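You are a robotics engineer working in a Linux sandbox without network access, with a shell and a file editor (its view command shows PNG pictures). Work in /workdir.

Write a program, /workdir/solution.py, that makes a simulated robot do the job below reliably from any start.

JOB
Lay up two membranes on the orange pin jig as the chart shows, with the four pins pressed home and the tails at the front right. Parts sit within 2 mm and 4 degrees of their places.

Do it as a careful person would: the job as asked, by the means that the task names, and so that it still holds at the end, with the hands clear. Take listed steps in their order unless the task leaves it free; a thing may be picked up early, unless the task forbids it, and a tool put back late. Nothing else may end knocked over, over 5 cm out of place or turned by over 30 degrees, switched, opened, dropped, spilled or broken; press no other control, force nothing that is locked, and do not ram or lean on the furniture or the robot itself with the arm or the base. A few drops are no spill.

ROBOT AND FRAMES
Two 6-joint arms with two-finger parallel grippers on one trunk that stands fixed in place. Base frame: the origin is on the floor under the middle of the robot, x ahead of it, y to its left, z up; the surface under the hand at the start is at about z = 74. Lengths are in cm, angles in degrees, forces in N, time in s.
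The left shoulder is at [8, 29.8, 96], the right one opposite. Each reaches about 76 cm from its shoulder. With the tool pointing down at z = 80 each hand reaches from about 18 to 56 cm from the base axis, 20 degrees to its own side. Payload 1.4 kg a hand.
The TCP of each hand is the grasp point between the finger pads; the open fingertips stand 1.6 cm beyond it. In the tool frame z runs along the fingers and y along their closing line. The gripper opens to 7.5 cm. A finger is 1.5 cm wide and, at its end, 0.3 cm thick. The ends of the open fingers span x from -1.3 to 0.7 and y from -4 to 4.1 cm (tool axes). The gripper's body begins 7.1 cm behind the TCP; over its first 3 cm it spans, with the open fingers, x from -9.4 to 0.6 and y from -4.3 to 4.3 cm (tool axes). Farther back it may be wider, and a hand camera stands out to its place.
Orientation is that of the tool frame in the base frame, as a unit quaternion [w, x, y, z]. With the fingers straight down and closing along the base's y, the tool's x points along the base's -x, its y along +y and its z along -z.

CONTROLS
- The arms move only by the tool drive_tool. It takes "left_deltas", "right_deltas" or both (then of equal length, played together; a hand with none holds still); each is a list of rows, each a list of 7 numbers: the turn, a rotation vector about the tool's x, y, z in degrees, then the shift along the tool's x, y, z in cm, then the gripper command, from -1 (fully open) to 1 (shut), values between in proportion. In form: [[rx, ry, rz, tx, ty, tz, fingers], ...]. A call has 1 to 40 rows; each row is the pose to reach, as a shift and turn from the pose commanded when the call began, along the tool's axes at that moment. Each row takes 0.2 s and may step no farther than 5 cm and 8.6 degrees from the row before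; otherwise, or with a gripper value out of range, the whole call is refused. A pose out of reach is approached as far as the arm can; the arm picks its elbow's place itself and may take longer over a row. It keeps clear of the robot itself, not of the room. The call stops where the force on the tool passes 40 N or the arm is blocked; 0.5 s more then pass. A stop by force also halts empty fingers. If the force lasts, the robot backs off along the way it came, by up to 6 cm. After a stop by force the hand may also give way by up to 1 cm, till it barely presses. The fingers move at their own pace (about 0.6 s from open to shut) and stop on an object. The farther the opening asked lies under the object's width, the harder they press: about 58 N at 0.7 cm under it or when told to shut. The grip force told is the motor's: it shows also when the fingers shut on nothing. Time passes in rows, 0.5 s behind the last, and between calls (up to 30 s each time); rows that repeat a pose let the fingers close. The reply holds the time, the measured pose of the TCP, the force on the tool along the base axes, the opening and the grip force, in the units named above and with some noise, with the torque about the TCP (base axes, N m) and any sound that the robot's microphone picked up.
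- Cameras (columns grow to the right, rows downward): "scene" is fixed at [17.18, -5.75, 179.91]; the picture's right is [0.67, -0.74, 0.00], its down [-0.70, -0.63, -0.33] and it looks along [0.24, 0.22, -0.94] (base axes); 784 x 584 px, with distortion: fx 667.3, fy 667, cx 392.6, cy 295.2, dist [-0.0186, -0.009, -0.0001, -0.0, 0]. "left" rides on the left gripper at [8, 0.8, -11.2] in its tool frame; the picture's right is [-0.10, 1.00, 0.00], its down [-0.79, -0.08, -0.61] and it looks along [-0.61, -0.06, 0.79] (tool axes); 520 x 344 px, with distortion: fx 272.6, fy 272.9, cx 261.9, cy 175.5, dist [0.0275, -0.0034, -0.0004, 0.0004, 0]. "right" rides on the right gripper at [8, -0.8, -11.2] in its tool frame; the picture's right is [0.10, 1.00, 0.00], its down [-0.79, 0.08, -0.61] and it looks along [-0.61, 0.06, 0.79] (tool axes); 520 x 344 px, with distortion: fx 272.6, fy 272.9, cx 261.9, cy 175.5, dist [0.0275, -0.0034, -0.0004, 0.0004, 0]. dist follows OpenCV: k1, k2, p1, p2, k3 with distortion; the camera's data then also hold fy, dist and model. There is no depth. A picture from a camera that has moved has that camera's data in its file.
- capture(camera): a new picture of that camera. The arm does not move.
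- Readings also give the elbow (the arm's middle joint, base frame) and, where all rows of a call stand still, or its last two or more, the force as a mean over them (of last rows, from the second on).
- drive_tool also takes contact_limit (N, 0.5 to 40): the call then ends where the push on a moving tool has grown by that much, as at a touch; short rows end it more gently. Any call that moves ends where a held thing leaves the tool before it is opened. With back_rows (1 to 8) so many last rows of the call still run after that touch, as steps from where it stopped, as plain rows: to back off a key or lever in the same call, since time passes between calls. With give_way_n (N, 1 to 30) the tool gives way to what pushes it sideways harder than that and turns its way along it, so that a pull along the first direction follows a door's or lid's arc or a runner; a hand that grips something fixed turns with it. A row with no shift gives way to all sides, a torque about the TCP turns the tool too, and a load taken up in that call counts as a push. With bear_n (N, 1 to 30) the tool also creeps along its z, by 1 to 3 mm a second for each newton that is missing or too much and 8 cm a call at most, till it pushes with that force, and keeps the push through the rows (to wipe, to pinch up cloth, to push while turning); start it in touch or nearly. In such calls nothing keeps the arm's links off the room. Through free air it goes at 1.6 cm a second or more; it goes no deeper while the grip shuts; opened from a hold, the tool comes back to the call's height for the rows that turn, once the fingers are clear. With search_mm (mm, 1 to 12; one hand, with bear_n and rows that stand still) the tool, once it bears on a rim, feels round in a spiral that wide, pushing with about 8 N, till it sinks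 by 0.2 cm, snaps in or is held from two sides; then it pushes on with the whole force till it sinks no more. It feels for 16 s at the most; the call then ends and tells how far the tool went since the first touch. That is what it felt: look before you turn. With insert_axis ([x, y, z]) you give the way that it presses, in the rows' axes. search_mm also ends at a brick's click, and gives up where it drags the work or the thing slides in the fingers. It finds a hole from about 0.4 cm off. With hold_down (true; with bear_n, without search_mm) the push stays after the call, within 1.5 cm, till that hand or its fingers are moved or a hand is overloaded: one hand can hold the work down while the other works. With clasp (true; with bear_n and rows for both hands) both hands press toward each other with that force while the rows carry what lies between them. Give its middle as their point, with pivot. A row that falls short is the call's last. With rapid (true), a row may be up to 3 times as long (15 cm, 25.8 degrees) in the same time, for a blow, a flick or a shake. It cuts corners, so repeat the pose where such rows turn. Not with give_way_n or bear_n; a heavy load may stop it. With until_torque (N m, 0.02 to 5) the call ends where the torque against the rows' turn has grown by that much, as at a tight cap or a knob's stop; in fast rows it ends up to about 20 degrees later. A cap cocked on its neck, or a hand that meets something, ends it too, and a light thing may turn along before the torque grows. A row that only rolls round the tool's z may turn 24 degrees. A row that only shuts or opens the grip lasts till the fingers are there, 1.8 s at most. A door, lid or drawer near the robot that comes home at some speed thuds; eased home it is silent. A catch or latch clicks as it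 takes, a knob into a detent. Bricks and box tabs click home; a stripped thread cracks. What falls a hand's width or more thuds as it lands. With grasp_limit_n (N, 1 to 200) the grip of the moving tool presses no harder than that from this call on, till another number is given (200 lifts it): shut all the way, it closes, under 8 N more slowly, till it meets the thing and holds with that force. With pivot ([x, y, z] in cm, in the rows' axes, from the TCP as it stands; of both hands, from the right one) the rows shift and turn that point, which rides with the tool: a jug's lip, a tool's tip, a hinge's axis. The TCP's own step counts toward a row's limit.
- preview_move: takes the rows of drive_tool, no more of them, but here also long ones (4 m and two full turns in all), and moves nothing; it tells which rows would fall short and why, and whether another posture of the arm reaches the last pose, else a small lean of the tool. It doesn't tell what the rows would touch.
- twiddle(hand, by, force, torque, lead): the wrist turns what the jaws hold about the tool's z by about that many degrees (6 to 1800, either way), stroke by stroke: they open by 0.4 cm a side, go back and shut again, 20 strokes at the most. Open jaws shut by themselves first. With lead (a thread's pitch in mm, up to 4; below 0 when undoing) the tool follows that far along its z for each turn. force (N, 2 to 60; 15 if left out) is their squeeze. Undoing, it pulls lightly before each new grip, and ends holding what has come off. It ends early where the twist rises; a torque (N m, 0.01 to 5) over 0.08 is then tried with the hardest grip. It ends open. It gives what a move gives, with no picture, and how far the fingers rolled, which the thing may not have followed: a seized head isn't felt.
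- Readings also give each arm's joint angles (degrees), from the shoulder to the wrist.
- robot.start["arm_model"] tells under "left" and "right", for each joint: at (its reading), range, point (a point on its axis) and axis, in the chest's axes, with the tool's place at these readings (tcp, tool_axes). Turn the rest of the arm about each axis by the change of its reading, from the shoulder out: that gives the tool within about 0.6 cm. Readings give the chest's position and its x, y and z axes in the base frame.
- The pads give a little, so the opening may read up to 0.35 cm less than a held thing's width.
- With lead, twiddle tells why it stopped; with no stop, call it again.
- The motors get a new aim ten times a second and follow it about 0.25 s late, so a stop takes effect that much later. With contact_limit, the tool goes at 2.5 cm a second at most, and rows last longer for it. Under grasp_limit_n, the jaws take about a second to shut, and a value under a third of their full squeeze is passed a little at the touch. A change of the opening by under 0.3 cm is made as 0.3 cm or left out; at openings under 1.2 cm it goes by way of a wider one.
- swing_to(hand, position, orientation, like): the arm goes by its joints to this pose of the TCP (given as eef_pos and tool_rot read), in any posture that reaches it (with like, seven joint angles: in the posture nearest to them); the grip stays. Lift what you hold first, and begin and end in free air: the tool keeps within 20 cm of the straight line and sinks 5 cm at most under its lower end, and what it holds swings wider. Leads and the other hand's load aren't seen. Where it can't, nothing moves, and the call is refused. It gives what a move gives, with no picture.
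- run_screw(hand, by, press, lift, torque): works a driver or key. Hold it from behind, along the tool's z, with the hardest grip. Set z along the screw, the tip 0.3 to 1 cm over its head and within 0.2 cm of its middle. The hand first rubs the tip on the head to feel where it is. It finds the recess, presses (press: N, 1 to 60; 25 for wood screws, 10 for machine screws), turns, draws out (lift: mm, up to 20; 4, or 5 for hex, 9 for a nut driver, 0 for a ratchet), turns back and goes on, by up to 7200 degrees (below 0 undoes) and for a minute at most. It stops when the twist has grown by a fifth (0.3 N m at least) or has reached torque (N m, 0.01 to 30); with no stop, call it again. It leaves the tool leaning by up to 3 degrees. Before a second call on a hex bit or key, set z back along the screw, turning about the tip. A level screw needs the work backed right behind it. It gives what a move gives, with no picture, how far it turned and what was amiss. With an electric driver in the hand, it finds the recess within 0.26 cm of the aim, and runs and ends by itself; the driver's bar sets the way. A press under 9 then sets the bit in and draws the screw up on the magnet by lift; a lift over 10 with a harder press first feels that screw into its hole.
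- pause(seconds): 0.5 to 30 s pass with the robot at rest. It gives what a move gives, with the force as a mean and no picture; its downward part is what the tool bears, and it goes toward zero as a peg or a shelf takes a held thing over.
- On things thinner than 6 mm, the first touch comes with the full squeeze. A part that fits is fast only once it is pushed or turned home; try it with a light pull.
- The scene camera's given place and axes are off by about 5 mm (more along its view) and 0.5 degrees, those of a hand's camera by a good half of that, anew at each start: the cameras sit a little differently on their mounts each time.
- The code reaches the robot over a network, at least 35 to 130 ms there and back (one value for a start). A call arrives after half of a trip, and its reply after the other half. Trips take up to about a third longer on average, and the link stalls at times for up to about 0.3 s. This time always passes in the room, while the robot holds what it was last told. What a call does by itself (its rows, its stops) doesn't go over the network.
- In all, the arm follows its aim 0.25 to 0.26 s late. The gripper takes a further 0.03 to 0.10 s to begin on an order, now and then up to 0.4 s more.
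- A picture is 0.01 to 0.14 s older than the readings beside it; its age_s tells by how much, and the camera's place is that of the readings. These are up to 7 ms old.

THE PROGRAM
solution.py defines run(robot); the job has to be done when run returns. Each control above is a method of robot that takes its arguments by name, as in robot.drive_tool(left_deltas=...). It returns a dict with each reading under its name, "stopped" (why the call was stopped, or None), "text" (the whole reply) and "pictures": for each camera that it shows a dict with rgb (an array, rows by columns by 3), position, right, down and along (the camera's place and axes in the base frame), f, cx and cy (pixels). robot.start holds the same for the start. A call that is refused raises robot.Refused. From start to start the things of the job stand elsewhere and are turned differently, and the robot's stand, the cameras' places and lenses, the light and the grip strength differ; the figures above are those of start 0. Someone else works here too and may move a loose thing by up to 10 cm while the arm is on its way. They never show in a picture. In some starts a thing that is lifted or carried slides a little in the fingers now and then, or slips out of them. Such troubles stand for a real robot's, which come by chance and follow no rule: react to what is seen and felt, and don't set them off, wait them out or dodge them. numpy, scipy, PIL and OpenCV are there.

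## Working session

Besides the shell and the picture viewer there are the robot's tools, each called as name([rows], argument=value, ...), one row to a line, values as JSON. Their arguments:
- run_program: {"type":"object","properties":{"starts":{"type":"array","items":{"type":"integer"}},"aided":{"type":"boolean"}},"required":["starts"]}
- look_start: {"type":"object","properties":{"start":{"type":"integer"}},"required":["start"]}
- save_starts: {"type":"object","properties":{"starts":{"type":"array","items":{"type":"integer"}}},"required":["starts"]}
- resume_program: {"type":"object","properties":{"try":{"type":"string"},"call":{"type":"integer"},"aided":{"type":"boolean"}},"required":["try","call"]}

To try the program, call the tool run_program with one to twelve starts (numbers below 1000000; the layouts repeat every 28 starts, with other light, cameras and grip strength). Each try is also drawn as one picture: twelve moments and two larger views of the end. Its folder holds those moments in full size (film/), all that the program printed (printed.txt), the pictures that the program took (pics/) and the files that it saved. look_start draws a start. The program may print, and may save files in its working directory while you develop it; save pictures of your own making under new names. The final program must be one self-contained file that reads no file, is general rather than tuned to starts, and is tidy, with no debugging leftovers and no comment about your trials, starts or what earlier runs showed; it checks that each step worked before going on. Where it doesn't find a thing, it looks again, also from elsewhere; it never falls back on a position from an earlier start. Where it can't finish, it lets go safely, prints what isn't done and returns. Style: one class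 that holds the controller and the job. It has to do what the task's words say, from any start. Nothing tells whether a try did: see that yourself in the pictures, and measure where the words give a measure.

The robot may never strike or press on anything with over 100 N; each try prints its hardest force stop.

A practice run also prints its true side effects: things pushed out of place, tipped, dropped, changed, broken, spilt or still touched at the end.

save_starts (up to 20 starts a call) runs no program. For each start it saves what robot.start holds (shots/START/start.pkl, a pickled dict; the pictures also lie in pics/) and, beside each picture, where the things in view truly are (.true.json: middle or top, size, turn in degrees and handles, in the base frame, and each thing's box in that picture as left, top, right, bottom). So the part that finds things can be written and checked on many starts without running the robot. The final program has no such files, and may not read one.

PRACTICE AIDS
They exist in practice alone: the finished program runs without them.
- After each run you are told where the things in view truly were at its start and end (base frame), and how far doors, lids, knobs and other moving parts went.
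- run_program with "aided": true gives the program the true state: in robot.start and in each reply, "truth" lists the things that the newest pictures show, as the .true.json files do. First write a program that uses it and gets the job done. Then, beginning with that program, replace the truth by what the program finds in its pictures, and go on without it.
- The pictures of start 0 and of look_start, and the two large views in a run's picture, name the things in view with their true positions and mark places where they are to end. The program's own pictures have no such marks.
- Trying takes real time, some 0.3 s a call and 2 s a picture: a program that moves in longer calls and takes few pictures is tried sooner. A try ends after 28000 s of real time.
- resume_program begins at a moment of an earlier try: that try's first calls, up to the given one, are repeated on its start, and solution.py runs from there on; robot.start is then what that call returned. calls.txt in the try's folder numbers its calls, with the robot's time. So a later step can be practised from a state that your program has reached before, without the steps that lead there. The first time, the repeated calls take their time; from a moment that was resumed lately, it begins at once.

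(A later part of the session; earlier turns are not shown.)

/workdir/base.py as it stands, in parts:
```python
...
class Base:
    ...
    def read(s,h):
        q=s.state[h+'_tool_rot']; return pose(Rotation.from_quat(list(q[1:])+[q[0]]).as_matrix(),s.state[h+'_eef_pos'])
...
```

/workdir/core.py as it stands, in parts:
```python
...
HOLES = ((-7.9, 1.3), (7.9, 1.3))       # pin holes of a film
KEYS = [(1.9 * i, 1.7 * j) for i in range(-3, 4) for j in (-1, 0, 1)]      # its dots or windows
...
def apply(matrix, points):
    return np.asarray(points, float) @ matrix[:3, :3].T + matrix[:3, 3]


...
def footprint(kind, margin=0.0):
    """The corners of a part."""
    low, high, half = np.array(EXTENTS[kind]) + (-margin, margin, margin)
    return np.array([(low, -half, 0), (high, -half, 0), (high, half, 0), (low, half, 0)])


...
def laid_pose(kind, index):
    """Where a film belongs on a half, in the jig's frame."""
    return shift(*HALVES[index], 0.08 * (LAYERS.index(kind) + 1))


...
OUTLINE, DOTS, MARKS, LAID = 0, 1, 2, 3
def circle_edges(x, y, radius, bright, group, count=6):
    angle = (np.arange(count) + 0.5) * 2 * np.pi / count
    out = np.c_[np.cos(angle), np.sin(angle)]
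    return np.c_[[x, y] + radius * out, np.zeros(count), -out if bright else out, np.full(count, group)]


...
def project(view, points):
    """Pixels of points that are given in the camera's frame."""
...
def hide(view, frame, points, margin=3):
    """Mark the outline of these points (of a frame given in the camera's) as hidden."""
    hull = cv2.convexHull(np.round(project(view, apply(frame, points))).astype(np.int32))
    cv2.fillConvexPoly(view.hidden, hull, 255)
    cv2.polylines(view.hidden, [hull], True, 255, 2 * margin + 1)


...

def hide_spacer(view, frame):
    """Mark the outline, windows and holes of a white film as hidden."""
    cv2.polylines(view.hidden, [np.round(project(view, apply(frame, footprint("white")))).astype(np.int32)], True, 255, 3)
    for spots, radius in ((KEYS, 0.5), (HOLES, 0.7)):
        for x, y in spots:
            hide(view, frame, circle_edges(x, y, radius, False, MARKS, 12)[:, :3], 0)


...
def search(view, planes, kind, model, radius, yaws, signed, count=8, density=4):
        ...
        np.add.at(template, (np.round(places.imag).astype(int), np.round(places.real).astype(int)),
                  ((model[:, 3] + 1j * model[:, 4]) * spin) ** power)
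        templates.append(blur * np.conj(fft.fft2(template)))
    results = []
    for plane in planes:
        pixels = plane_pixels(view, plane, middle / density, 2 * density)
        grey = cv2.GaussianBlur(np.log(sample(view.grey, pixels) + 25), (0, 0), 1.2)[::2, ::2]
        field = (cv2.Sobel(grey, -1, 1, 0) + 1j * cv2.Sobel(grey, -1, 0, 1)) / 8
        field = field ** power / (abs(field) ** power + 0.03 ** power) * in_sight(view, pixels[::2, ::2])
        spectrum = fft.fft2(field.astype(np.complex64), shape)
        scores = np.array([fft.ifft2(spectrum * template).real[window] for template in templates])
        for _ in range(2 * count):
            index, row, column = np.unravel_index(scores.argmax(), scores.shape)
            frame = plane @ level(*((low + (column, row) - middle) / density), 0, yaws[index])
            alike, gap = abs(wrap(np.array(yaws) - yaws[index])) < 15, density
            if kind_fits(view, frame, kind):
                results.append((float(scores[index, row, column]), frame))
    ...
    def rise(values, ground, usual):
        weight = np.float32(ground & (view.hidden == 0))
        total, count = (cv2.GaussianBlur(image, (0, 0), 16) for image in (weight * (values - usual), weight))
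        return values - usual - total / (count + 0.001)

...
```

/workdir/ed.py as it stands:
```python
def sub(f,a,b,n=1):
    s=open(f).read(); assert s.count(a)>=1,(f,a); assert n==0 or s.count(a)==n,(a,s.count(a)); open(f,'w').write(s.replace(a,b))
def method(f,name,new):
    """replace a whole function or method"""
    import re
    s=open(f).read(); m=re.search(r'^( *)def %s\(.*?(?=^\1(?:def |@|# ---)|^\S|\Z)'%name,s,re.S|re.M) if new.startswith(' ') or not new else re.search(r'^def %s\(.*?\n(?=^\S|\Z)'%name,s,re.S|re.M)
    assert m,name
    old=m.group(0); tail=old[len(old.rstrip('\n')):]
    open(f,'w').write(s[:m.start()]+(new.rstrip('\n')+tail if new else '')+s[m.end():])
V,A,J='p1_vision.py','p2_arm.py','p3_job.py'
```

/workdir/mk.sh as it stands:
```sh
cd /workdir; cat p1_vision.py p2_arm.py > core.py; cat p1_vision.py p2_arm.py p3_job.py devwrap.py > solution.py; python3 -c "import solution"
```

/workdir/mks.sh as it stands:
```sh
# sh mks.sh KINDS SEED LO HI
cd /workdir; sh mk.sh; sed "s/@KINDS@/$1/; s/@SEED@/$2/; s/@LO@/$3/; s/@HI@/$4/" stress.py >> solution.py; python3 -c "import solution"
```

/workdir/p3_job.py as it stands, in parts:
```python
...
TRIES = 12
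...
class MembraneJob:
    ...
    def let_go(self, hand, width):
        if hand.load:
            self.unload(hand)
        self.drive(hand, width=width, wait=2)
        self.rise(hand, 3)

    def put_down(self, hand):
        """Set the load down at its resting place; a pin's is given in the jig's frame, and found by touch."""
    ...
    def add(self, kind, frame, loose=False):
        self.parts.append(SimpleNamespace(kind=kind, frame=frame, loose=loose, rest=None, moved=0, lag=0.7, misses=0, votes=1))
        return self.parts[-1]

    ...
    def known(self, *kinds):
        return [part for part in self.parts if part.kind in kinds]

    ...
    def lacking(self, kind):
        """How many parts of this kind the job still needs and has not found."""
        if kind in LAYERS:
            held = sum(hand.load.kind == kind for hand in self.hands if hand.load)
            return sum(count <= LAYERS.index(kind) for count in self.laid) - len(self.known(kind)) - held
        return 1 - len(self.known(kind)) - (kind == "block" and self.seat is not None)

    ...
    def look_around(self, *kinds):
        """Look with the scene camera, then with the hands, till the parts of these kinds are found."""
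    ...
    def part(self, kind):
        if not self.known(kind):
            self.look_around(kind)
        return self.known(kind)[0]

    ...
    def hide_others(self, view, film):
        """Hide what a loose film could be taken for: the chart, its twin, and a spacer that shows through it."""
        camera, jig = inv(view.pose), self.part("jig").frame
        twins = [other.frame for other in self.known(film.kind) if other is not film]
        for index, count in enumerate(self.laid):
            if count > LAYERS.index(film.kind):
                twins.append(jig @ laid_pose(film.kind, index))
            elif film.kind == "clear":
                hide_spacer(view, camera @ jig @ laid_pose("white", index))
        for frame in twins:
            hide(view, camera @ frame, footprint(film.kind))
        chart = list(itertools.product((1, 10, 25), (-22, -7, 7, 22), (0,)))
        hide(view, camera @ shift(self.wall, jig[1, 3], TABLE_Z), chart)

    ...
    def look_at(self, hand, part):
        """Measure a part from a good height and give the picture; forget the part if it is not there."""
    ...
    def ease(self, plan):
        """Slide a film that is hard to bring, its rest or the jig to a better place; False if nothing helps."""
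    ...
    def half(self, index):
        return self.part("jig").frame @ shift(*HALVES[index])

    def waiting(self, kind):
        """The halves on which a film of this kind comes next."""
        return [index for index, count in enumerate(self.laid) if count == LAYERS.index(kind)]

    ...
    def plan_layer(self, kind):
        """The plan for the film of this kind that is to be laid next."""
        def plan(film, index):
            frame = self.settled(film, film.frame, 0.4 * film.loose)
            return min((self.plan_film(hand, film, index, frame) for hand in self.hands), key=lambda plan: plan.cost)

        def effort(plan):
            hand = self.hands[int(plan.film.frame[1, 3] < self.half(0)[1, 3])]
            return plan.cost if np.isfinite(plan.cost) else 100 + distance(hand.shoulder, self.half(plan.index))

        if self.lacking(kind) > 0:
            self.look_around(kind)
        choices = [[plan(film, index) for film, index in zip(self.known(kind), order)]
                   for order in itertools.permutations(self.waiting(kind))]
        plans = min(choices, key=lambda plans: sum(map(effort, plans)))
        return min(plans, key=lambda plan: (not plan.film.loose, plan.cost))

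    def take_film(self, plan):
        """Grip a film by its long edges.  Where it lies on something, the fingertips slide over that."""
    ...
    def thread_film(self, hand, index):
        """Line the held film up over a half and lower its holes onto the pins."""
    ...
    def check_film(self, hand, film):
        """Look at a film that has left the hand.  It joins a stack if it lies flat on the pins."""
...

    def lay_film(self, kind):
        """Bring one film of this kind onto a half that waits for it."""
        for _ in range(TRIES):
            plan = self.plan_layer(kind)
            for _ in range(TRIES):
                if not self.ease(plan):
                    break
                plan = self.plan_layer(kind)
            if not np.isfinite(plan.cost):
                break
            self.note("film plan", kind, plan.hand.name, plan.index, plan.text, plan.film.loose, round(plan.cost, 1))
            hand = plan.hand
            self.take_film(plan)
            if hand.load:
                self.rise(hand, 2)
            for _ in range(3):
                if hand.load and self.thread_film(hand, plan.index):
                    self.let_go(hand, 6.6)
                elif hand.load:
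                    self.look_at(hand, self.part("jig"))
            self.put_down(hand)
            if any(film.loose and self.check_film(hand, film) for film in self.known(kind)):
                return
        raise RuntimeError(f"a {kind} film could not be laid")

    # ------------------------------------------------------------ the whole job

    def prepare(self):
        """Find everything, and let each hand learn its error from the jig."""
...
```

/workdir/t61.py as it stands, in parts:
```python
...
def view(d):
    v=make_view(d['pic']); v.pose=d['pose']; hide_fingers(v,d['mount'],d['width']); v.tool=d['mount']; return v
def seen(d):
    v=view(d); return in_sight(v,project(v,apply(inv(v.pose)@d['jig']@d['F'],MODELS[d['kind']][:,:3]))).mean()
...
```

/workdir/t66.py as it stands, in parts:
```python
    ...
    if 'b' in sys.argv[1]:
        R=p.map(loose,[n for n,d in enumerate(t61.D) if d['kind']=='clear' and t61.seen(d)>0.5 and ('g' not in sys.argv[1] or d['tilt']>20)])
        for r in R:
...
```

View /workdir/pics/a.png

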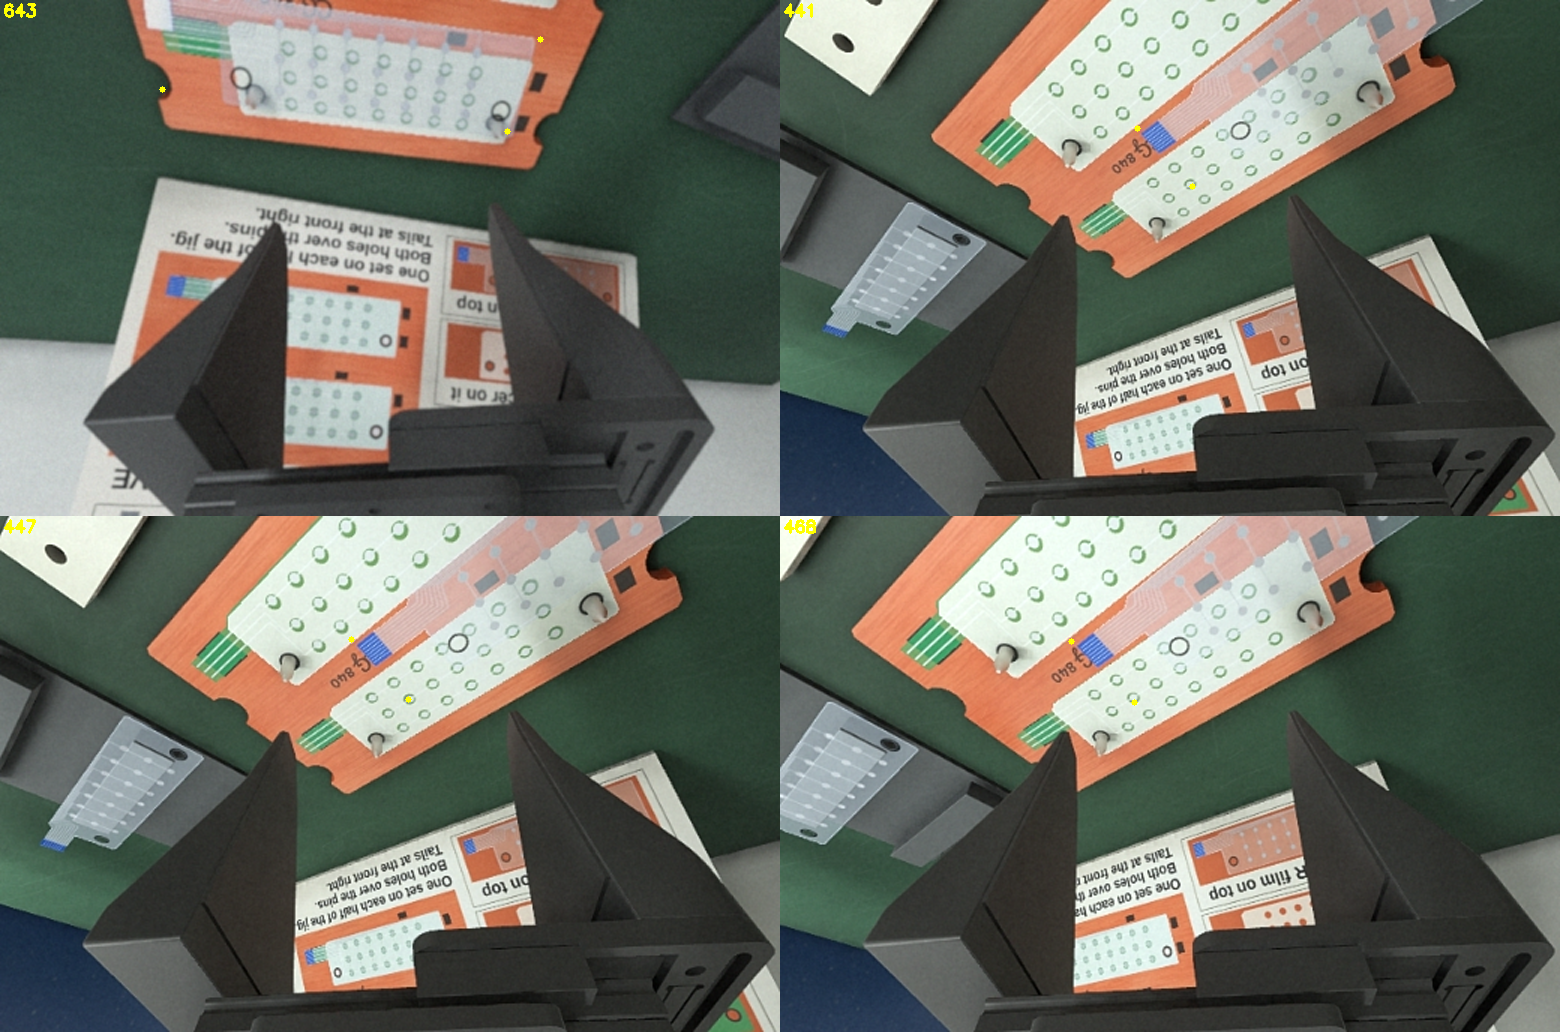

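```bash
cd /workdir && python3 - <<'EOF'
from ed import *
method(V,'hide_spacer','''def hide_edges(view, frame, kind):
    """Mark the outline of a part as hidden, and the windows and holes of a white film."""
    cv2.polylines(view.hidden, [np.round(project(view, apply(frame, footprint(kind)))).astype(np.int32)], True, 255, 4)
    for spots, radius in ((KEYS, 0.5), (HOLES, 0.7)) if kind == "white" else ():
        for x, y in spots:
            hide(view, frame, circle_edges(x, y, radius, False, MARKS, 12)[:, :3], 0)
''')
sub(J,'''                hide_spacer(view, camera @ jig @ laid_pose("white", index))
''','''                hide_edges(view, camera @ jig @ laid_pose("white", index), "white")
                hide_edges(view, camera @ jig, "jig")
''')
sub(J,'''the chart, its twin, and a spacer that shows through it.''','''the chart, its twin, and the edges that show through it.''')
sub(V,'''(abs(field) ** power + 0.03 ** power)''','''(abs(field) ** power + (0.03 / power) ** power)''')
s=open('t66.py').read()
s=s.replace("t61.seen(d)>0.5 and","t61.seen(d)>0.6 and")
open('t66.py','w').write(s)
EOF
sh mk.sh; time python3 t66.py ab
```

```text
Traceback (most recent call last):
  File "/workdir/t66.py", line 25, in <module>
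    print(sum(r[4] and r[5] for r in R),sum(r[4] for r in R),'max junk',max(int(r[6].split()[-1]) for r in R if r[3]=='clear' and r[4] and r[5] and r[6].split()[-1]!='None'))
                                                                        ~~~^^^^^^^^^^^^^^^^^^^^^^^^^^^^^^^^^^^^^^^^^^^^^^^^^^^^^^^^^^^^^^^^^^^^^^^^^^^^^^^^^^^^^^^^^^^^^^^^^^
ValueError: max() iterable argument is empty

real	0m21.422s
user	0m39.638s
sys	0m1.589s
```

```bash
cd /workdir && python3 - <<'EOF'
s=open('t66.py').read()
s=s.replace(""",'max junk',max(int(r[6].split()[-1]) for r in R if r[3]=='clear' and r[4] and r[5] and r[6].split()[-1]!='None'))""",")")
open('t66.py','w').write(s)
EOF
time python3 t66.py ab
```

```text
238 261
227 45_27 304 clear False False laid clear fit 0.65 1.12 []
228 45_27 307 clear False False laid clear fit 0.80 [0.71 0.23 0.74] 1.62 107 []
229 45_27 328 clear False False laid clear fit 0.64 1.09 []
230 45_27 331 clear False False laid clear fit 0.75 [ 0.23 -0.16  0.17] 1.68 70 []
305 50_10 254 clear False False laid clear fit 0.75 0.99 []
306 50_10 257 clear False False laid clear fit 0.62 [0.69 0.08 0.66] 1.55 77 []
311 50_19 274 clear False False laid clear fit 0.66 0.72 []
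312 50_19 277 clear False False laid clear fit 0.78 0.74 []
313 50_19 295 clear False False laid clear fit 0.67 0.72 []
314 50_19 298 clear False False laid clear fit 0.77 0.73 []
320 50_27 482 clear False False laid clear fit 0.69 [0.26 0.2  0.39] 1.35 99 []
412 45_27 317 miss [ 1.24  0.96 -1.1 ] 22 measure failed x clear None
413 45_27 319 miss [ 1.21  0.98 -1.1 ] 22 measure failed x clear None
416 45_27 331 miss [ 1.   1.  -1.1] 23 measure failed x clear None
427 45_27 378 miss [ 1.   1.  -1.1] 23 measure failed x clear None
442 45_53 577 miss [ 1.   1.  -0.2] 0 measure failed x clear None
448 45_53 596 miss [ 1.   1.  -0.2] 3 measure failed x clear None
454 45_53 636 miss [ 1.   1.  -0.2] 3 measure failed x clear None
460 45_53 655 miss [ 1.   1.  -0.2] 3 measure failed x clear None
474 45_53 697 miss [ 1.   1.  -0.2] 0 measure failed x clear None
645 50_10 268 miss [ 1.13  1.24 -1.  ] 21 measure failed x clear None
647 50_10 273 miss [ 0.95  0.95 -1.  ] 21 measure failed x clear None
68 79
real	2m26.019s
user	4m18.314s
sys	0m19.671s
```

```bash
cd /workdir && python3 - <<'EOF'
from ed import *
sub(J,'''        if self.lacking(kind) > 0:
            self.look_around(kind)
        choices = [[plan(film''','''        choices = [[plan(film''')
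method(J,'lay_film','''    def lay_film(self, kind):
        """Bring one film of this kind onto a half that waits for it."""
        for _ in range(3 * TRIES):
            for hand, index in itertools.product(self.hands, self.waiting(kind)):       # a lost one may be on the jig
                if self.lacking(kind) > 0 and self.check_film(hand, self.add(kind, self.half(index), loose=True)):
                    return
            if self.lacking(kind) > 0:
                self.look_around(kind)
            plan = self.plan_layer(kind)
            if self.ease(plan):
                continue
            if not np.isfinite(plan.cost):
                break
            self.note("film plan", kind, plan.hand.name, plan.index, plan.text, plan.film.loose, round(plan.cost, 1))
            hand = plan.hand
            self.take_film(plan)
            if hand.load:
                self.rise(hand, 2)
            for _ in range(3):
                if hand.load and self.thread_film(hand, plan.index):
                    self.let_go(hand, 6.6)
                elif hand.load:
                    self.look_at(hand, self.part("jig"))
            self.put_down(hand)
            if any(film.loose and self.check_film(hand, film) for film in self.known(kind)):
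                return
        raise RuntimeError(f"a {kind} film could not be laid")
''')
EOF
sh mks.sh LAYERS 5 3 19; cat runs/050_start10/calls.txt | sed -n 236,250p | cut -c1-150
```

```text
236 348.7 s capture
237 355.7 s drive_tool
238 355.8 s capture
239 357.6 s drive_tool
240 357.7 s capture
241 359.2 s drive_tool
242 359.2 s capture
243 361.9 s drive_tool
244 361.9 s capture
245 363.0 s drive_tool
246 363.8 s drive_tool
247 366.6 s drive_tool
248 366.7 s capture
249 367.9 s drive_tool
250 369.8 s drive_tool
```

run_program(starts=[27,10,19], aided=true)

```text
start 27: the program ran to its end; ended at 647 s after 415 calls; force stops 0; side effects: none; picture: runs/051_start27/film.png
truly, at the start (base frame, cm): pin jig middle [48.5, 14.0, 74.6], turned -90.0 degrees; clear keypad film middle [38.8, 47.9, 76.0], turned -126.0 degrees; green keypad film middle [46.1, 42.5, 76.0], turned -126.0 degrees; white spacer film middle [54.4, 38.7, 76.0], turned -126.0 degrees; white spacer film middle [41.2, -18.4, 76.0], turned -81.0 degrees; clear keypad film middle [50.4, -18.9, 76.0], turned -81.0 degrees; green keypad film middle [59.3, -17.5, 76.0], turned -81.0 degrees; register pin middle [34.8, 12.1, 75.7], turned -107.0 degrees; register pin middle [33.8, 8.8, 75.7], turned -107.0 degrees; register pin middle [32.8, 5.6, 75.7], turned -107.0 degrees; register pin middle [31.8, 2.3, 75.7], turned -107.0 degrees; pin block middle [33.3, 7.2, 74.6], turned -107.0 degrees; film rest middle [47.2, 44.1, 75.0], turned -126.0 degrees; film rest middle [50.1, -17.0, 75.0], turned -81.0 degrees; lay-up chart middle [74.2, 17.2, 87.3], turned -89.0 degrees
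truly, at the end (base frame, cm): pin jig middle [48.3, 14.0, 74.6], turned -91.0 degrees; clear keypad film middle [52.5, 13.2, 75.4], turned -91.0 degrees; green keypad film middle [52.6, 13.3, 75.2], turned -91.0 degrees; white spacer film middle [52.5, 15.1, 75.3], turned -91.0 degrees; white spacer film middle [44.1, 15.2, 75.3], turned -91.0 degrees; clear keypad film middle [44.1, 13.3, 75.4], turned -91.0 degrees; green keypad film middle [44.1, 13.4, 75.2], turned -90.0 degrees; register pin middle [53.9, 23.0, 75.7], turned -91.0 degrees; register pin middle [53.8, 7.2, 75.7], turned -110.0 degrees; register pin middle [45.5, 23.1, 75.7], turned -89.0 degrees; register pin middle [45.4, 7.3, 75.7], turned -117.0 degrees; film rest middle [47.2, 44.1, 75.0], turned -126.0 degrees; door lever middle [8.9, 82.2, 102.1], turned to -0.0 degrees (shut 0.0, open 40.0); film rest middle [47.9, -17.6, 75.0], turned -81.0 degrees
truly, parts that move: door lever turns from 0 (shut) to 40 (open) degrees: -0 at the start, -0 to -0 on the way, -0 at the end

start 10: the program ran to its end; ended at 471 s after 323 calls; force stops 0; side effects: none; picture: runs/051_start10/film.png
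truly, at the start (base frame, cm): pin jig middle [43.5, 14.0, 74.6], turned -90.0 degrees; clear keypad film middle [29.0, 45.5, 76.0], turned -103.0 degrees; green keypad film middle [37.8, 43.4, 76.0], turned -103.0 degrees; white spacer film middle [47.0, 43.2, 76.0], turned -103.0 degrees; white spacer film middle [37.0, -12.4, 76.0], turned -124.0 degrees; clear keypad film middle [43.4, -19.0, 76.0], turned -124.0 degrees; green keypad film middle [50.8, -24.1, 76.0], turned -124.0 degrees; register pin middle [30.0, 21.5, 75.7], turned -96.0 degrees; register pin middle [29.6, 18.1, 75.7], turned -96.0 degrees; register pin middle [29.2, 14.7, 75.7], turned -96.0 degrees; register pin middle [28.9, 11.4, 75.7], turned -96.0 degrees; pin block middle [29.4, 16.4, 74.6], turned -96.0 degrees; film rest middle [44.5, -17.5, 75.0], turned -124.0 degrees; film rest middle [38.2, 45.2, 75.0], turned -103.0 degrees; lay-up chart middle [68.7, 18.9, 87.3], turned -95.0 degrees
truly, at the end (base frame, cm): pin jig middle [43.5, 14.0, 74.6], turned -90.0 degrees; clear keypad film middle [47.8, 13.2, 75.4], turned -90.0 degrees; green keypad film middle [47.7, 13.2, 75.2], turned -90.0 degrees; white spacer film middle [47.7, 15.1, 75.3], turned -90.0 degrees; white spacer film middle [39.3, 15.2, 75.3], turned -90.0 degrees; clear keypad film middle [39.3, 13.3, 75.4], turned -90.0 degrees; green keypad film middle [39.3, 13.3, 75.2], turned -90.0 degrees; register pin middle [49.1, 23.0, 75.7], turned -67.0 degrees; register pin middle [40.7, 23.1, 75.7], turned -64.0 degrees; register pin middle [40.6, 7.3, 75.7], turned -80.0 degrees; register pin middle [49.0, 7.3, 75.7], turned -82.0 degrees; film rest middle [38.2, 45.2, 75.0], turned -103.0 degrees; pin block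 middle [29.4, 16.4, 74.6], turned -96.0 degrees; film rest middle [44.5, -17.5, 75.0], turned -124.0 degrees; digital scale middle [59.8, -70.0, 96.9], turned -90.0 degrees

start 19: the program ran to its end; ended at 449 s after 321 calls; force stops 0; side effects: none; picture: runs/051_start19/film.png
truly, at the start (base frame, cm): pin jig middle [48.5, 9.0, 74.6], turned -90.0 degrees; clear keypad film middle [41.1, 38.2, 76.0], turned -80.0 degrees; green keypad film middle [49.9, 39.8, 76.0], turned -80.0 degrees; white spacer film middle [58.5, 43.3, 76.0], turned -80.0 degrees; white spacer film middle [41.1, -21.7, 76.0], turned -91.0 degrees; clear keypad film middle [50.1, -23.7, 76.0], turned -91.0 degrees; green keypad film middle [59.1, -23.8, 76.0], turned -91.0 degrees; register pin middle [32.5, 18.6, 75.7], turned -84.0 degrees; register pin middle [32.9, 15.3, 75.7], turned -84.0 degrees; register pin middle [33.3, 11.9, 75.7], turned -84.0 degrees; register pin middle [33.6, 8.5, 75.7], turned -84.0 degrees; pin block middle [33.1, 13.6, 74.6], turned -84.0 degrees; film rest middle [49.6, 41.7, 75.0], turned -80.0 degrees; film rest middle [50.1, -21.8, 75.0], turned -91.0 degrees; lay-up chart middle [75.9, 9.2, 87.3], turned -92.0 degrees
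truly, at the end (base frame, cm): pin jig middle [48.5, 9.0, 74.6], turned -90.0 degrees; clear keypad film middle [52.7, 8.3, 75.4], turned -90.0 degrees; green keypad film middle [52.8, 8.3, 75.2], turned -90.0 degrees; white spacer film middle [52.7, 10.1, 75.3], turned -90.0 degrees; white spacer film middle [44.4, 10.1, 75.3], turned -90.0 degrees; clear keypad film middle [44.3, 8.2, 75.4], turned -90.0 degrees; green keypad film middle [44.4, 8.3, 75.2], turned -90.0 degrees; register pin middle [54.0, 18.1, 75.7], turned -106.0 degrees; register pin middle [54.0, 2.3, 75.7], turned -115.0 degrees; register pin middle [45.6, 18.1, 75.7], turned -97.0 degrees; register pin middle [45.6, 2.3, 75.7], turned -127.0 degrees; film rest middle [47.1, 41.0, 75.0], turned -80.0 degrees; pin block middle [33.1, 13.7, 74.6], turned -84.0 degrees; film rest middle [47.5, -22.2, 75.0], turned -91.0 degrees
```

```bash
cd /workdir; python3 chk.py 51; mkdir -p old9; cp p1_vision.py p2_arm.py p3_job.py old9/; sh mks.sh LAYERS 11 2 22
```

```text
051_start10 321 cpu 97 pecks 7 plans 9 152:dropped-green 153:slipped-green 176:dropped-green 177:slipped-green 214:dropped-white 215:slipped-white 259:dropped-clear 260:slipped-clear 278:dropped-clear 279:slipped-clear 291:empty
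051_start19 319 cpu 62 pecks 4 plans 9 116:dropped-green 117:slipped-green 120:ease-rest 150:dropped-green 151:slipped-green 166:dropped-white 167:slipped-white 192:ease-rest 217:dropped-white 218:slipped-white 262:dropped-clear 263:slipped-clear 266:notlaid 268:notlaid 270:notlaid 315:dropped-clear 316:slipped-clear
051_start27 413 cpu 135 pecks 6 plans 13 145:dropped-green 146:slipped-green 151:mf 170:ease-rest 199:dropped-green 200:slipped-green 216:empty 265:dropped-white 266:slipped-white 308:dropped-white 309:slipped-white 322:slipped-white 363:dropped-clear 364:slipped-clear 409:dropped-clear 410:slipped-clear
```

run_program(starts=[11,14,16,20,22,24], aided=true)

```text
start 11: the program ran to its end; ended at 472 s after 307 calls; force stops 0; side effects: none; picture: runs/052_start11/film.png
truly, at the start (base frame, cm): pin jig middle [43.5, 14.0, 74.6], turned -90.0 degrees; clear keypad film middle [28.2, 40.8, 76.0], turned -81.0 degrees; green keypad film middle [37.1, 42.3, 76.0], turned -81.0 degrees; white spacer film middle [45.7, 45.6, 76.0], turned -81.0 degrees; white spacer film middle [32.5, -10.6, 76.0], turned -116.0 degrees; clear keypad film middle [39.8, -16.3, 76.0], turned -116.0 degrees; green keypad film middle [47.9, -20.2, 76.0], turned -116.0 degrees; register pin middle [26.6, 23.0, 75.7], turned -90.0 degrees; register pin middle [26.6, 19.6, 75.7], turned -90.0 degrees; register pin middle [26.6, 16.2, 75.7], turned -90.0 degrees; register pin middle [26.6, 12.8, 75.7], turned -90.0 degrees; pin block middle [26.6, 17.9, 74.6], turned -90.0 degrees; film rest middle [40.6, -14.6, 75.0], turned -116.0 degrees; film rest middle [36.8, 44.2, 75.0], turned -81.0 degrees; lay-up chart middle [71.2, 22.9, 87.3],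 turned -92.0 degrees
truly, at the end (base frame, cm): pin jig middle [43.5, 14.0, 74.6], turned -90.0 degrees; clear keypad film middle [47.7, 13.3, 75.4], turned -90.0 degrees; green keypad film middle [47.8, 13.3, 75.2], turned -90.0 degrees; white spacer film middle [47.7, 15.2, 75.3], turned -90.0 degrees; white spacer film middle [39.3, 15.2, 75.3], turned -90.0 degrees; clear keypad film middle [39.3, 13.3, 75.4], turned -90.0 degrees; green keypad film middle [39.3, 13.3, 75.2], turned -90.0 degrees; register pin middle [40.6, 23.1, 75.7], turned -98.0 degrees; register pin middle [40.6, 7.3, 75.7], turned -66.0 degrees; register pin middle [49.0, 23.1, 75.7], turned -36.0 degrees; register pin middle [49.0, 7.3, 75.7], turned -49.0 degrees; film rest middle [36.8, 44.2, 75.0], turned -81.0 degrees; pin block middle [26.6, 17.9, 74.6], turned -90.0 degrees; film rest middle [40.6, -14.6, 75.0], turned -116.0 degrees

start 14: the program ran to its end; ended at 376 s after 270 calls; force stops 0; side effects: none; picture: runs/052_start14/film.png
truly, at the start (base frame, cm): pin jig middle [43.5, 19.0, 74.6], turned -90.0 degrees; clear keypad film middle [35.3, 51.2, 76.0], turned -123.0 degrees; green keypad film middle [42.9, 46.3, 76.0], turned -123.0 degrees; white spacer film middle [51.5, 43.0, 76.0], turned -123.0 degrees; white spacer film middle [35.7, -6.4, 76.0], turned -102.0 degrees; clear keypad film middle [44.1, -10.1, 76.0], turned -102.0 degrees; green keypad film middle [52.9, -11.9, 76.0], turned -102.0 degrees; register pin middle [30.8, 29.1, 75.7], turned -98.0 degrees; register pin middle [30.3, 25.8, 75.7], turned -98.0 degrees; register pin middle [29.8, 22.4, 75.7], turned -98.0 degrees; register pin middle [29.3, 19.0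, 75.7], turned -98.0 degrees; pin block middle [30.0, 24.1, 74.6], turned -98.0 degrees; film rest middle [44.5, -8.2, 75.0], turned -102.0 degrees; film rest middle [43.9, 47.9, 75.0], turned -123.0 degrees
truly, at the end (base frame, cm): pin jig middle [43.5, 19.0, 74.6], turned -90.0 degrees; clear keypad film middle [47.7, 18.3, 75.4], turned -90.0 degrees; green keypad film middle [47.7, 18.2, 75.2], turned -90.0 degrees; white spacer film middle [39.4, 20.1, 75.3], turned -90.0 degrees; white spacer film middle [47.7, 20.2, 75.3], turned -90.0 degrees; clear keypad film middle [39.4, 18.3, 75.4], turned -90.0 degrees; green keypad film middle [39.4, 18.3, 75.2], turned -90.0 degrees; register pin middle [49.0, 28.1, 75.7], turned -102.0 degrees; register pin middle [49.0, 12.3, 75.7], turned -97.0 degrees; register pin middle [40.6, 28.1, 75.7], turned -69.0 degrees; register pin middle [40.6, 12.3, 75.7], turned -83.0 degrees; film rest middle [43.9, 47.9, 75.0], turned -123.0 degrees; pin block middle [29.9, 24.0, 74.6], turned -98.0 degrees; digital scale middle [59.8, -65.0, 96.9], turned -90.0 degrees

start 16: the program ran to its end; ended at 546 s after 371 calls; force stops 0; side effects: none; picture: runs/052_start16/film.png
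truly, at the start (base frame, cm): pin jig middle [38.5, 9.0, 74.6], turned -90.0 degrees; clear keypad film middle [21.9, 37.2, 76.0], turned -96.0 degrees; green keypad film middle [30.9, 36.2, 76.0], turned -96.0 degrees; white spacer film middle [40.0, 37.2, 76.0], turned -96.0 degrees; white spacer film middle [24.1, -20.8, 76.0], turned -71.0 degrees; clear keypad film middle [33.2, -19.7, 76.0], turned -71.0 degrees; green keypad film middle [41.7, -16.8, 76.0], turned -71.0 degrees; register pin middle [22.2, 14.7, 75.7], turned -85.0 degrees; register pin middle [22.5, 11.3, 75.7], turned -85.0 degrees; register pin middle [22.8, 7.9, 75.7], turned -85.0 degrees; register pin middle [23.1, 4.5, 75.7], turned -85.0 degrees; film rest middle [32.6, -17.9, 75.0], turned -71.0 degrees; pin block middle [22.7, 9.6, 74.6], turned -85.0 degrees; film rest middle [31.1, 38.1, 75.0], turned -96.0 degrees; lay-up chart middle [60.8, 15.3, 87.3], turned -90.0 degrees
truly, at the end (base frame, cm): pin jig middle [38.5, 9.0, 74.6], turned -90.0 degrees; clear keypad film middle [42.8, 8.3, 75.4], turned -90.0 degrees; green keypad film middle [42.7, 8.4, 75.2], turned -90.0 degrees; white spacer film middle [42.8, 10.2, 75.3], turned -90.0 degrees; white spacer film middle [34.4, 10.2, 75.3], turned -90.0 degrees; clear keypad film middle [34.4, 8.3, 75.4], turned -90.0 degrees; green keypad film middle [34.4, 8.3, 75.2], turned -90.0 degrees; register pin middle [35.6, 2.3, 75.7], turned -84.0 degrees; register pin middle [44.1, 18.1, 75.7], turned -25.0 degrees; register pin middle [35.7, 18.1, 75.7], turned -21.0 degrees; register pin middle [44.0, 2.3, 75.7], turned -32.0 degrees; film rest middle [31.0, 38.1, 75.0], turned -96.0 degrees; film rest middle [32.6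, -17.9, 75.0], turned -71.0 degrees; pin block middle [22.6, 9.6, 74.6], turned -84.0 degrees

start 20: the program ran to its end; ended at 508 s after 362 calls; force stops 0; side effects: none; picture: runs/052_start20/film.png
truly, at the start (base frame, cm): pin jig middle [46.9, 6.0, 74.6], turned -76.0 degrees; clear keypad film middle [35.6, 36.1, 76.0], turned -100.0 degrees; green keypad film middle [44.5, 34.6, 76.0], turned -100.0 degrees; white spacer film middle [53.7, 34.9, 76.0], turned -100.0 degrees; white spacer film middle [35.6, -26.2, 76.0], turned -76.0 degrees; clear keypad film middle [44.8, -25.9, 76.0], turned -76.0 degrees; green keypad film middle [53.5, -23.7, 76.0], turned -76.0 degrees; register pin middle [30.1, 16.9, 75.7], turned -104.0 degrees; register pin middle [29.2, 13.6, 75.7], turned -104.0 degrees; register pin middle [28.4, 10.3, 75.7], turned -104.0 degrees; register pin middle [27.6, 7.0, 75.7], turned -104.0 degrees; pin block middle [28.8, 11.9, 74.6], turned -104.0 degrees; film rest middle [44.4, -24.0, 75.0], turned -76.0 degrees; film rest middle [44.8, 36.4, 75.0], turned -100.0 degrees; lay-up chart middle [72.3, 2.2, 87.3], turned -91.0 degrees
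truly, at the end (base frame, cm): pin jig middle [47.0, 5.9, 74.6], turned -76.0 degrees; clear keypad film middle [51.3, 6.2, 75.4], turned -76.0 degrees; green keypad film middle [43.1, 4.2, 75.2], turned -76.0 degrees; white spacer film middle [50.9, 8.1, 75.3], turned -76.0 degrees; white spacer film middle [42.6, 6.1, 75.3], turned -76.0 degrees; clear keypad film middle [43.1, 4.2, 75.4], turned -76.0 degrees; green keypad film middle [51.3, 6.2, 75.2], turned -76.0 degrees; register pin middle [50.2, 16.1, 75.7], turned -76.0 degrees; register pin middle [42.0, 14.0, 75.7], turned -76.0 degrees; register pin middle [54.0, 0.7, 75.7], turned -77.0 degrees; register pin middle [45.8, -1.3, 75.7], turned -85.0 degrees; film rest middle [44.8, 36.4, 75.0], turned -100.0 degrees; door lever middle [3.9, 72.2, 102.1], turned to -0.0 degrees (shut 0.0, open 40.0); film rest middle [44.4, -24.0, 75.0], turned -76.0 degrees; pin block middle [28.8, 11.9, 74.6], turned -104.0 degrees
truly, parts that move: door lever turns from 0 (shut) to 40 (open) degrees: -0 at the start, -0 to -0 on the way, -0 at the end

start 22: the program ran to its end; ended at 2048 s after 999 calls; force stops 1, the hardest at 52 N; side effects: none; picture: runs/052_start22/film.png
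truly, at the start (base frame, cm): pin jig middle [48.5, 4.0, 74.6], turned -90.0 degrees; clear keypad film middle [41.3, 36.0, 76.0], turned -114.0 degrees; green keypad film middle [49.5, 32.3, 76.0], turned -114.0 degrees; white spacer film middle [58.5, 30.4, 76.0], turned -114.0 degrees; white spacer film middle [40.1, -22.3, 76.0], turned -121.0 degrees; clear keypad film middle [46.8, -28.5, 76.0], turned -121.0 degrees; green keypad film middle [54.6, -33.1, 76.0], turned -121.0 degrees; register pin middle [31.6, 5.0, 75.7], turned -73.0 degrees; register pin middle [32.6, 1.7, 75.7], turned -73.0 degrees; register pin middle [33.7, -1.5, 75.7], turned -73.0 degrees; register pin middle [34.7, -4.8, 75.7], turned -73.0 degrees; pin block middle [33.1, 0.1, 74.6], turned -73.0 degrees; film rest middle [47.8, -26.8, 75.0], turned -121.0 degrees; film rest middle [50.3, 34.1, 75.0], turned -114.0 degrees
truly, at the end (base frame, cm): pin jig middle [45.6, 2.6, 74.6], turned -84.0 degrees; clear keypad film middle [42.4, 18.3, 78.0], turned -41.0 degrees; green keypad film middle [50.0, 2.3, 75.2], turned -84.0 degrees; white spacer film middle [41.3, 3.3, 75.3], turned -84.0 degrees; white spacer film middle [48.9, 17.2, 77.8], turned -132.0 degrees; clear keypad film middle [41.5, 1.4, 75.4], turned -84.0 degrees; green keypad film middle [41.5, 1.4, 75.2], turned -84.0 degrees; register pin middle [50.1, 12.3, 75.8], turned -103.0 degrees; register pin middle [41.8, 11.3, 75.7], turned -102.0 degrees; register pin middle [43.5, -4.4, 75.7], turned -47.0 degrees; register pin middle [51.9, -3.5, 75.7], turned -66.0 degrees; film rest middle [45.5, -31.5, 75.0], turned -110.0 degrees; film rest middle [50.3, 34.1, 75.0], turned -114.0 degrees
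truly, parts that move: door lever turns from 0 (shut) to 40 (open) degrees: -0 at the start, -0 to -0 on the way, -0 at the end
Not finished: could not find: clear

start 24: the program ran to its end; ended at 905 s after 564 calls; force stops 0; side effects: none; picture: runs/052_start24/film.png
truly, at the start (base frame, cm): pin jig middle [45.8, 7.0, 74.6], turned -90.0 degrees; clear keypad film middle [31.0, 33.7, 76.0], turned -88.0 degrees; green keypad film middle [40.0, 34.0, 76.0], turned -88.0 degrees; white spacer film middle [49.0, 36.2, 76.0], turned -88.0 degrees; white spacer film middle [37.3, -19.0, 76.0], turned -114.0 degrees; clear keypad film middle [44.7, -24.5, 76.0], turned -114.0 degrees; green keypad film middle [52.9, -28.2, 76.0], turned -114.0 degrees; register pin middle [30.8, 8.1, 75.7], turned -85.0 degrees; register pin middle [31.1, 4.7, 75.7], turned -85.0 degrees; register pin middle [31.4, 1.4, 75.7], turned -85.0 degrees; register pin middle [31.6, -2.0, 75.7], turned -85.0 degrees; pin block middle [31.2, 3.0, 74.6], turned -85.0 degrees; film rest middle [45.5, -22.7, 75.0], turned -114.0 degrees; film rest middle [40.0, 35.9, 75.0], turned -88.0 degrees; lay-up chart middle [68.8, 13.6, 87.3], turned -83.0 degrees
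truly, at the end (base frame, cm): pin jig middle [49.3, -0.6, 74.6], turned -58.0 degrees; clear keypad film middle [53.2, 1.0, 75.4], turned -58.0 degrees; green keypad film middle [51.8, 0.6, 75.2], turned -67.0 degrees; white spacer film middle [52.2, 2.7, 75.3], turned -58.0 degrees; white spacer film middle [45.1, -1.9, 75.3], turned -58.0 degrees; clear keypad film middle [46.1, -3.4, 75.4], turned -58.0 degrees; green keypad film middle [46.1, -3.5, 75.2], turned -58.0 degrees; register pin middle [49.1, 10.0, 75.7], turned -75.0 degrees; register pin middle [57.6, -3.3, 75.7], turned -41.0 degrees; register pin middle [42.0, 5.6, 75.7], turned -68.0 degrees; register pin middle [50.4, -7.8, 75.7], turned -84.0 degrees; film rest middle [40.0, 35.9, 75.0], turned -88.0 degrees; film rest middle [45.2, -23.6, 75.0], turned -111.0 degrees
```

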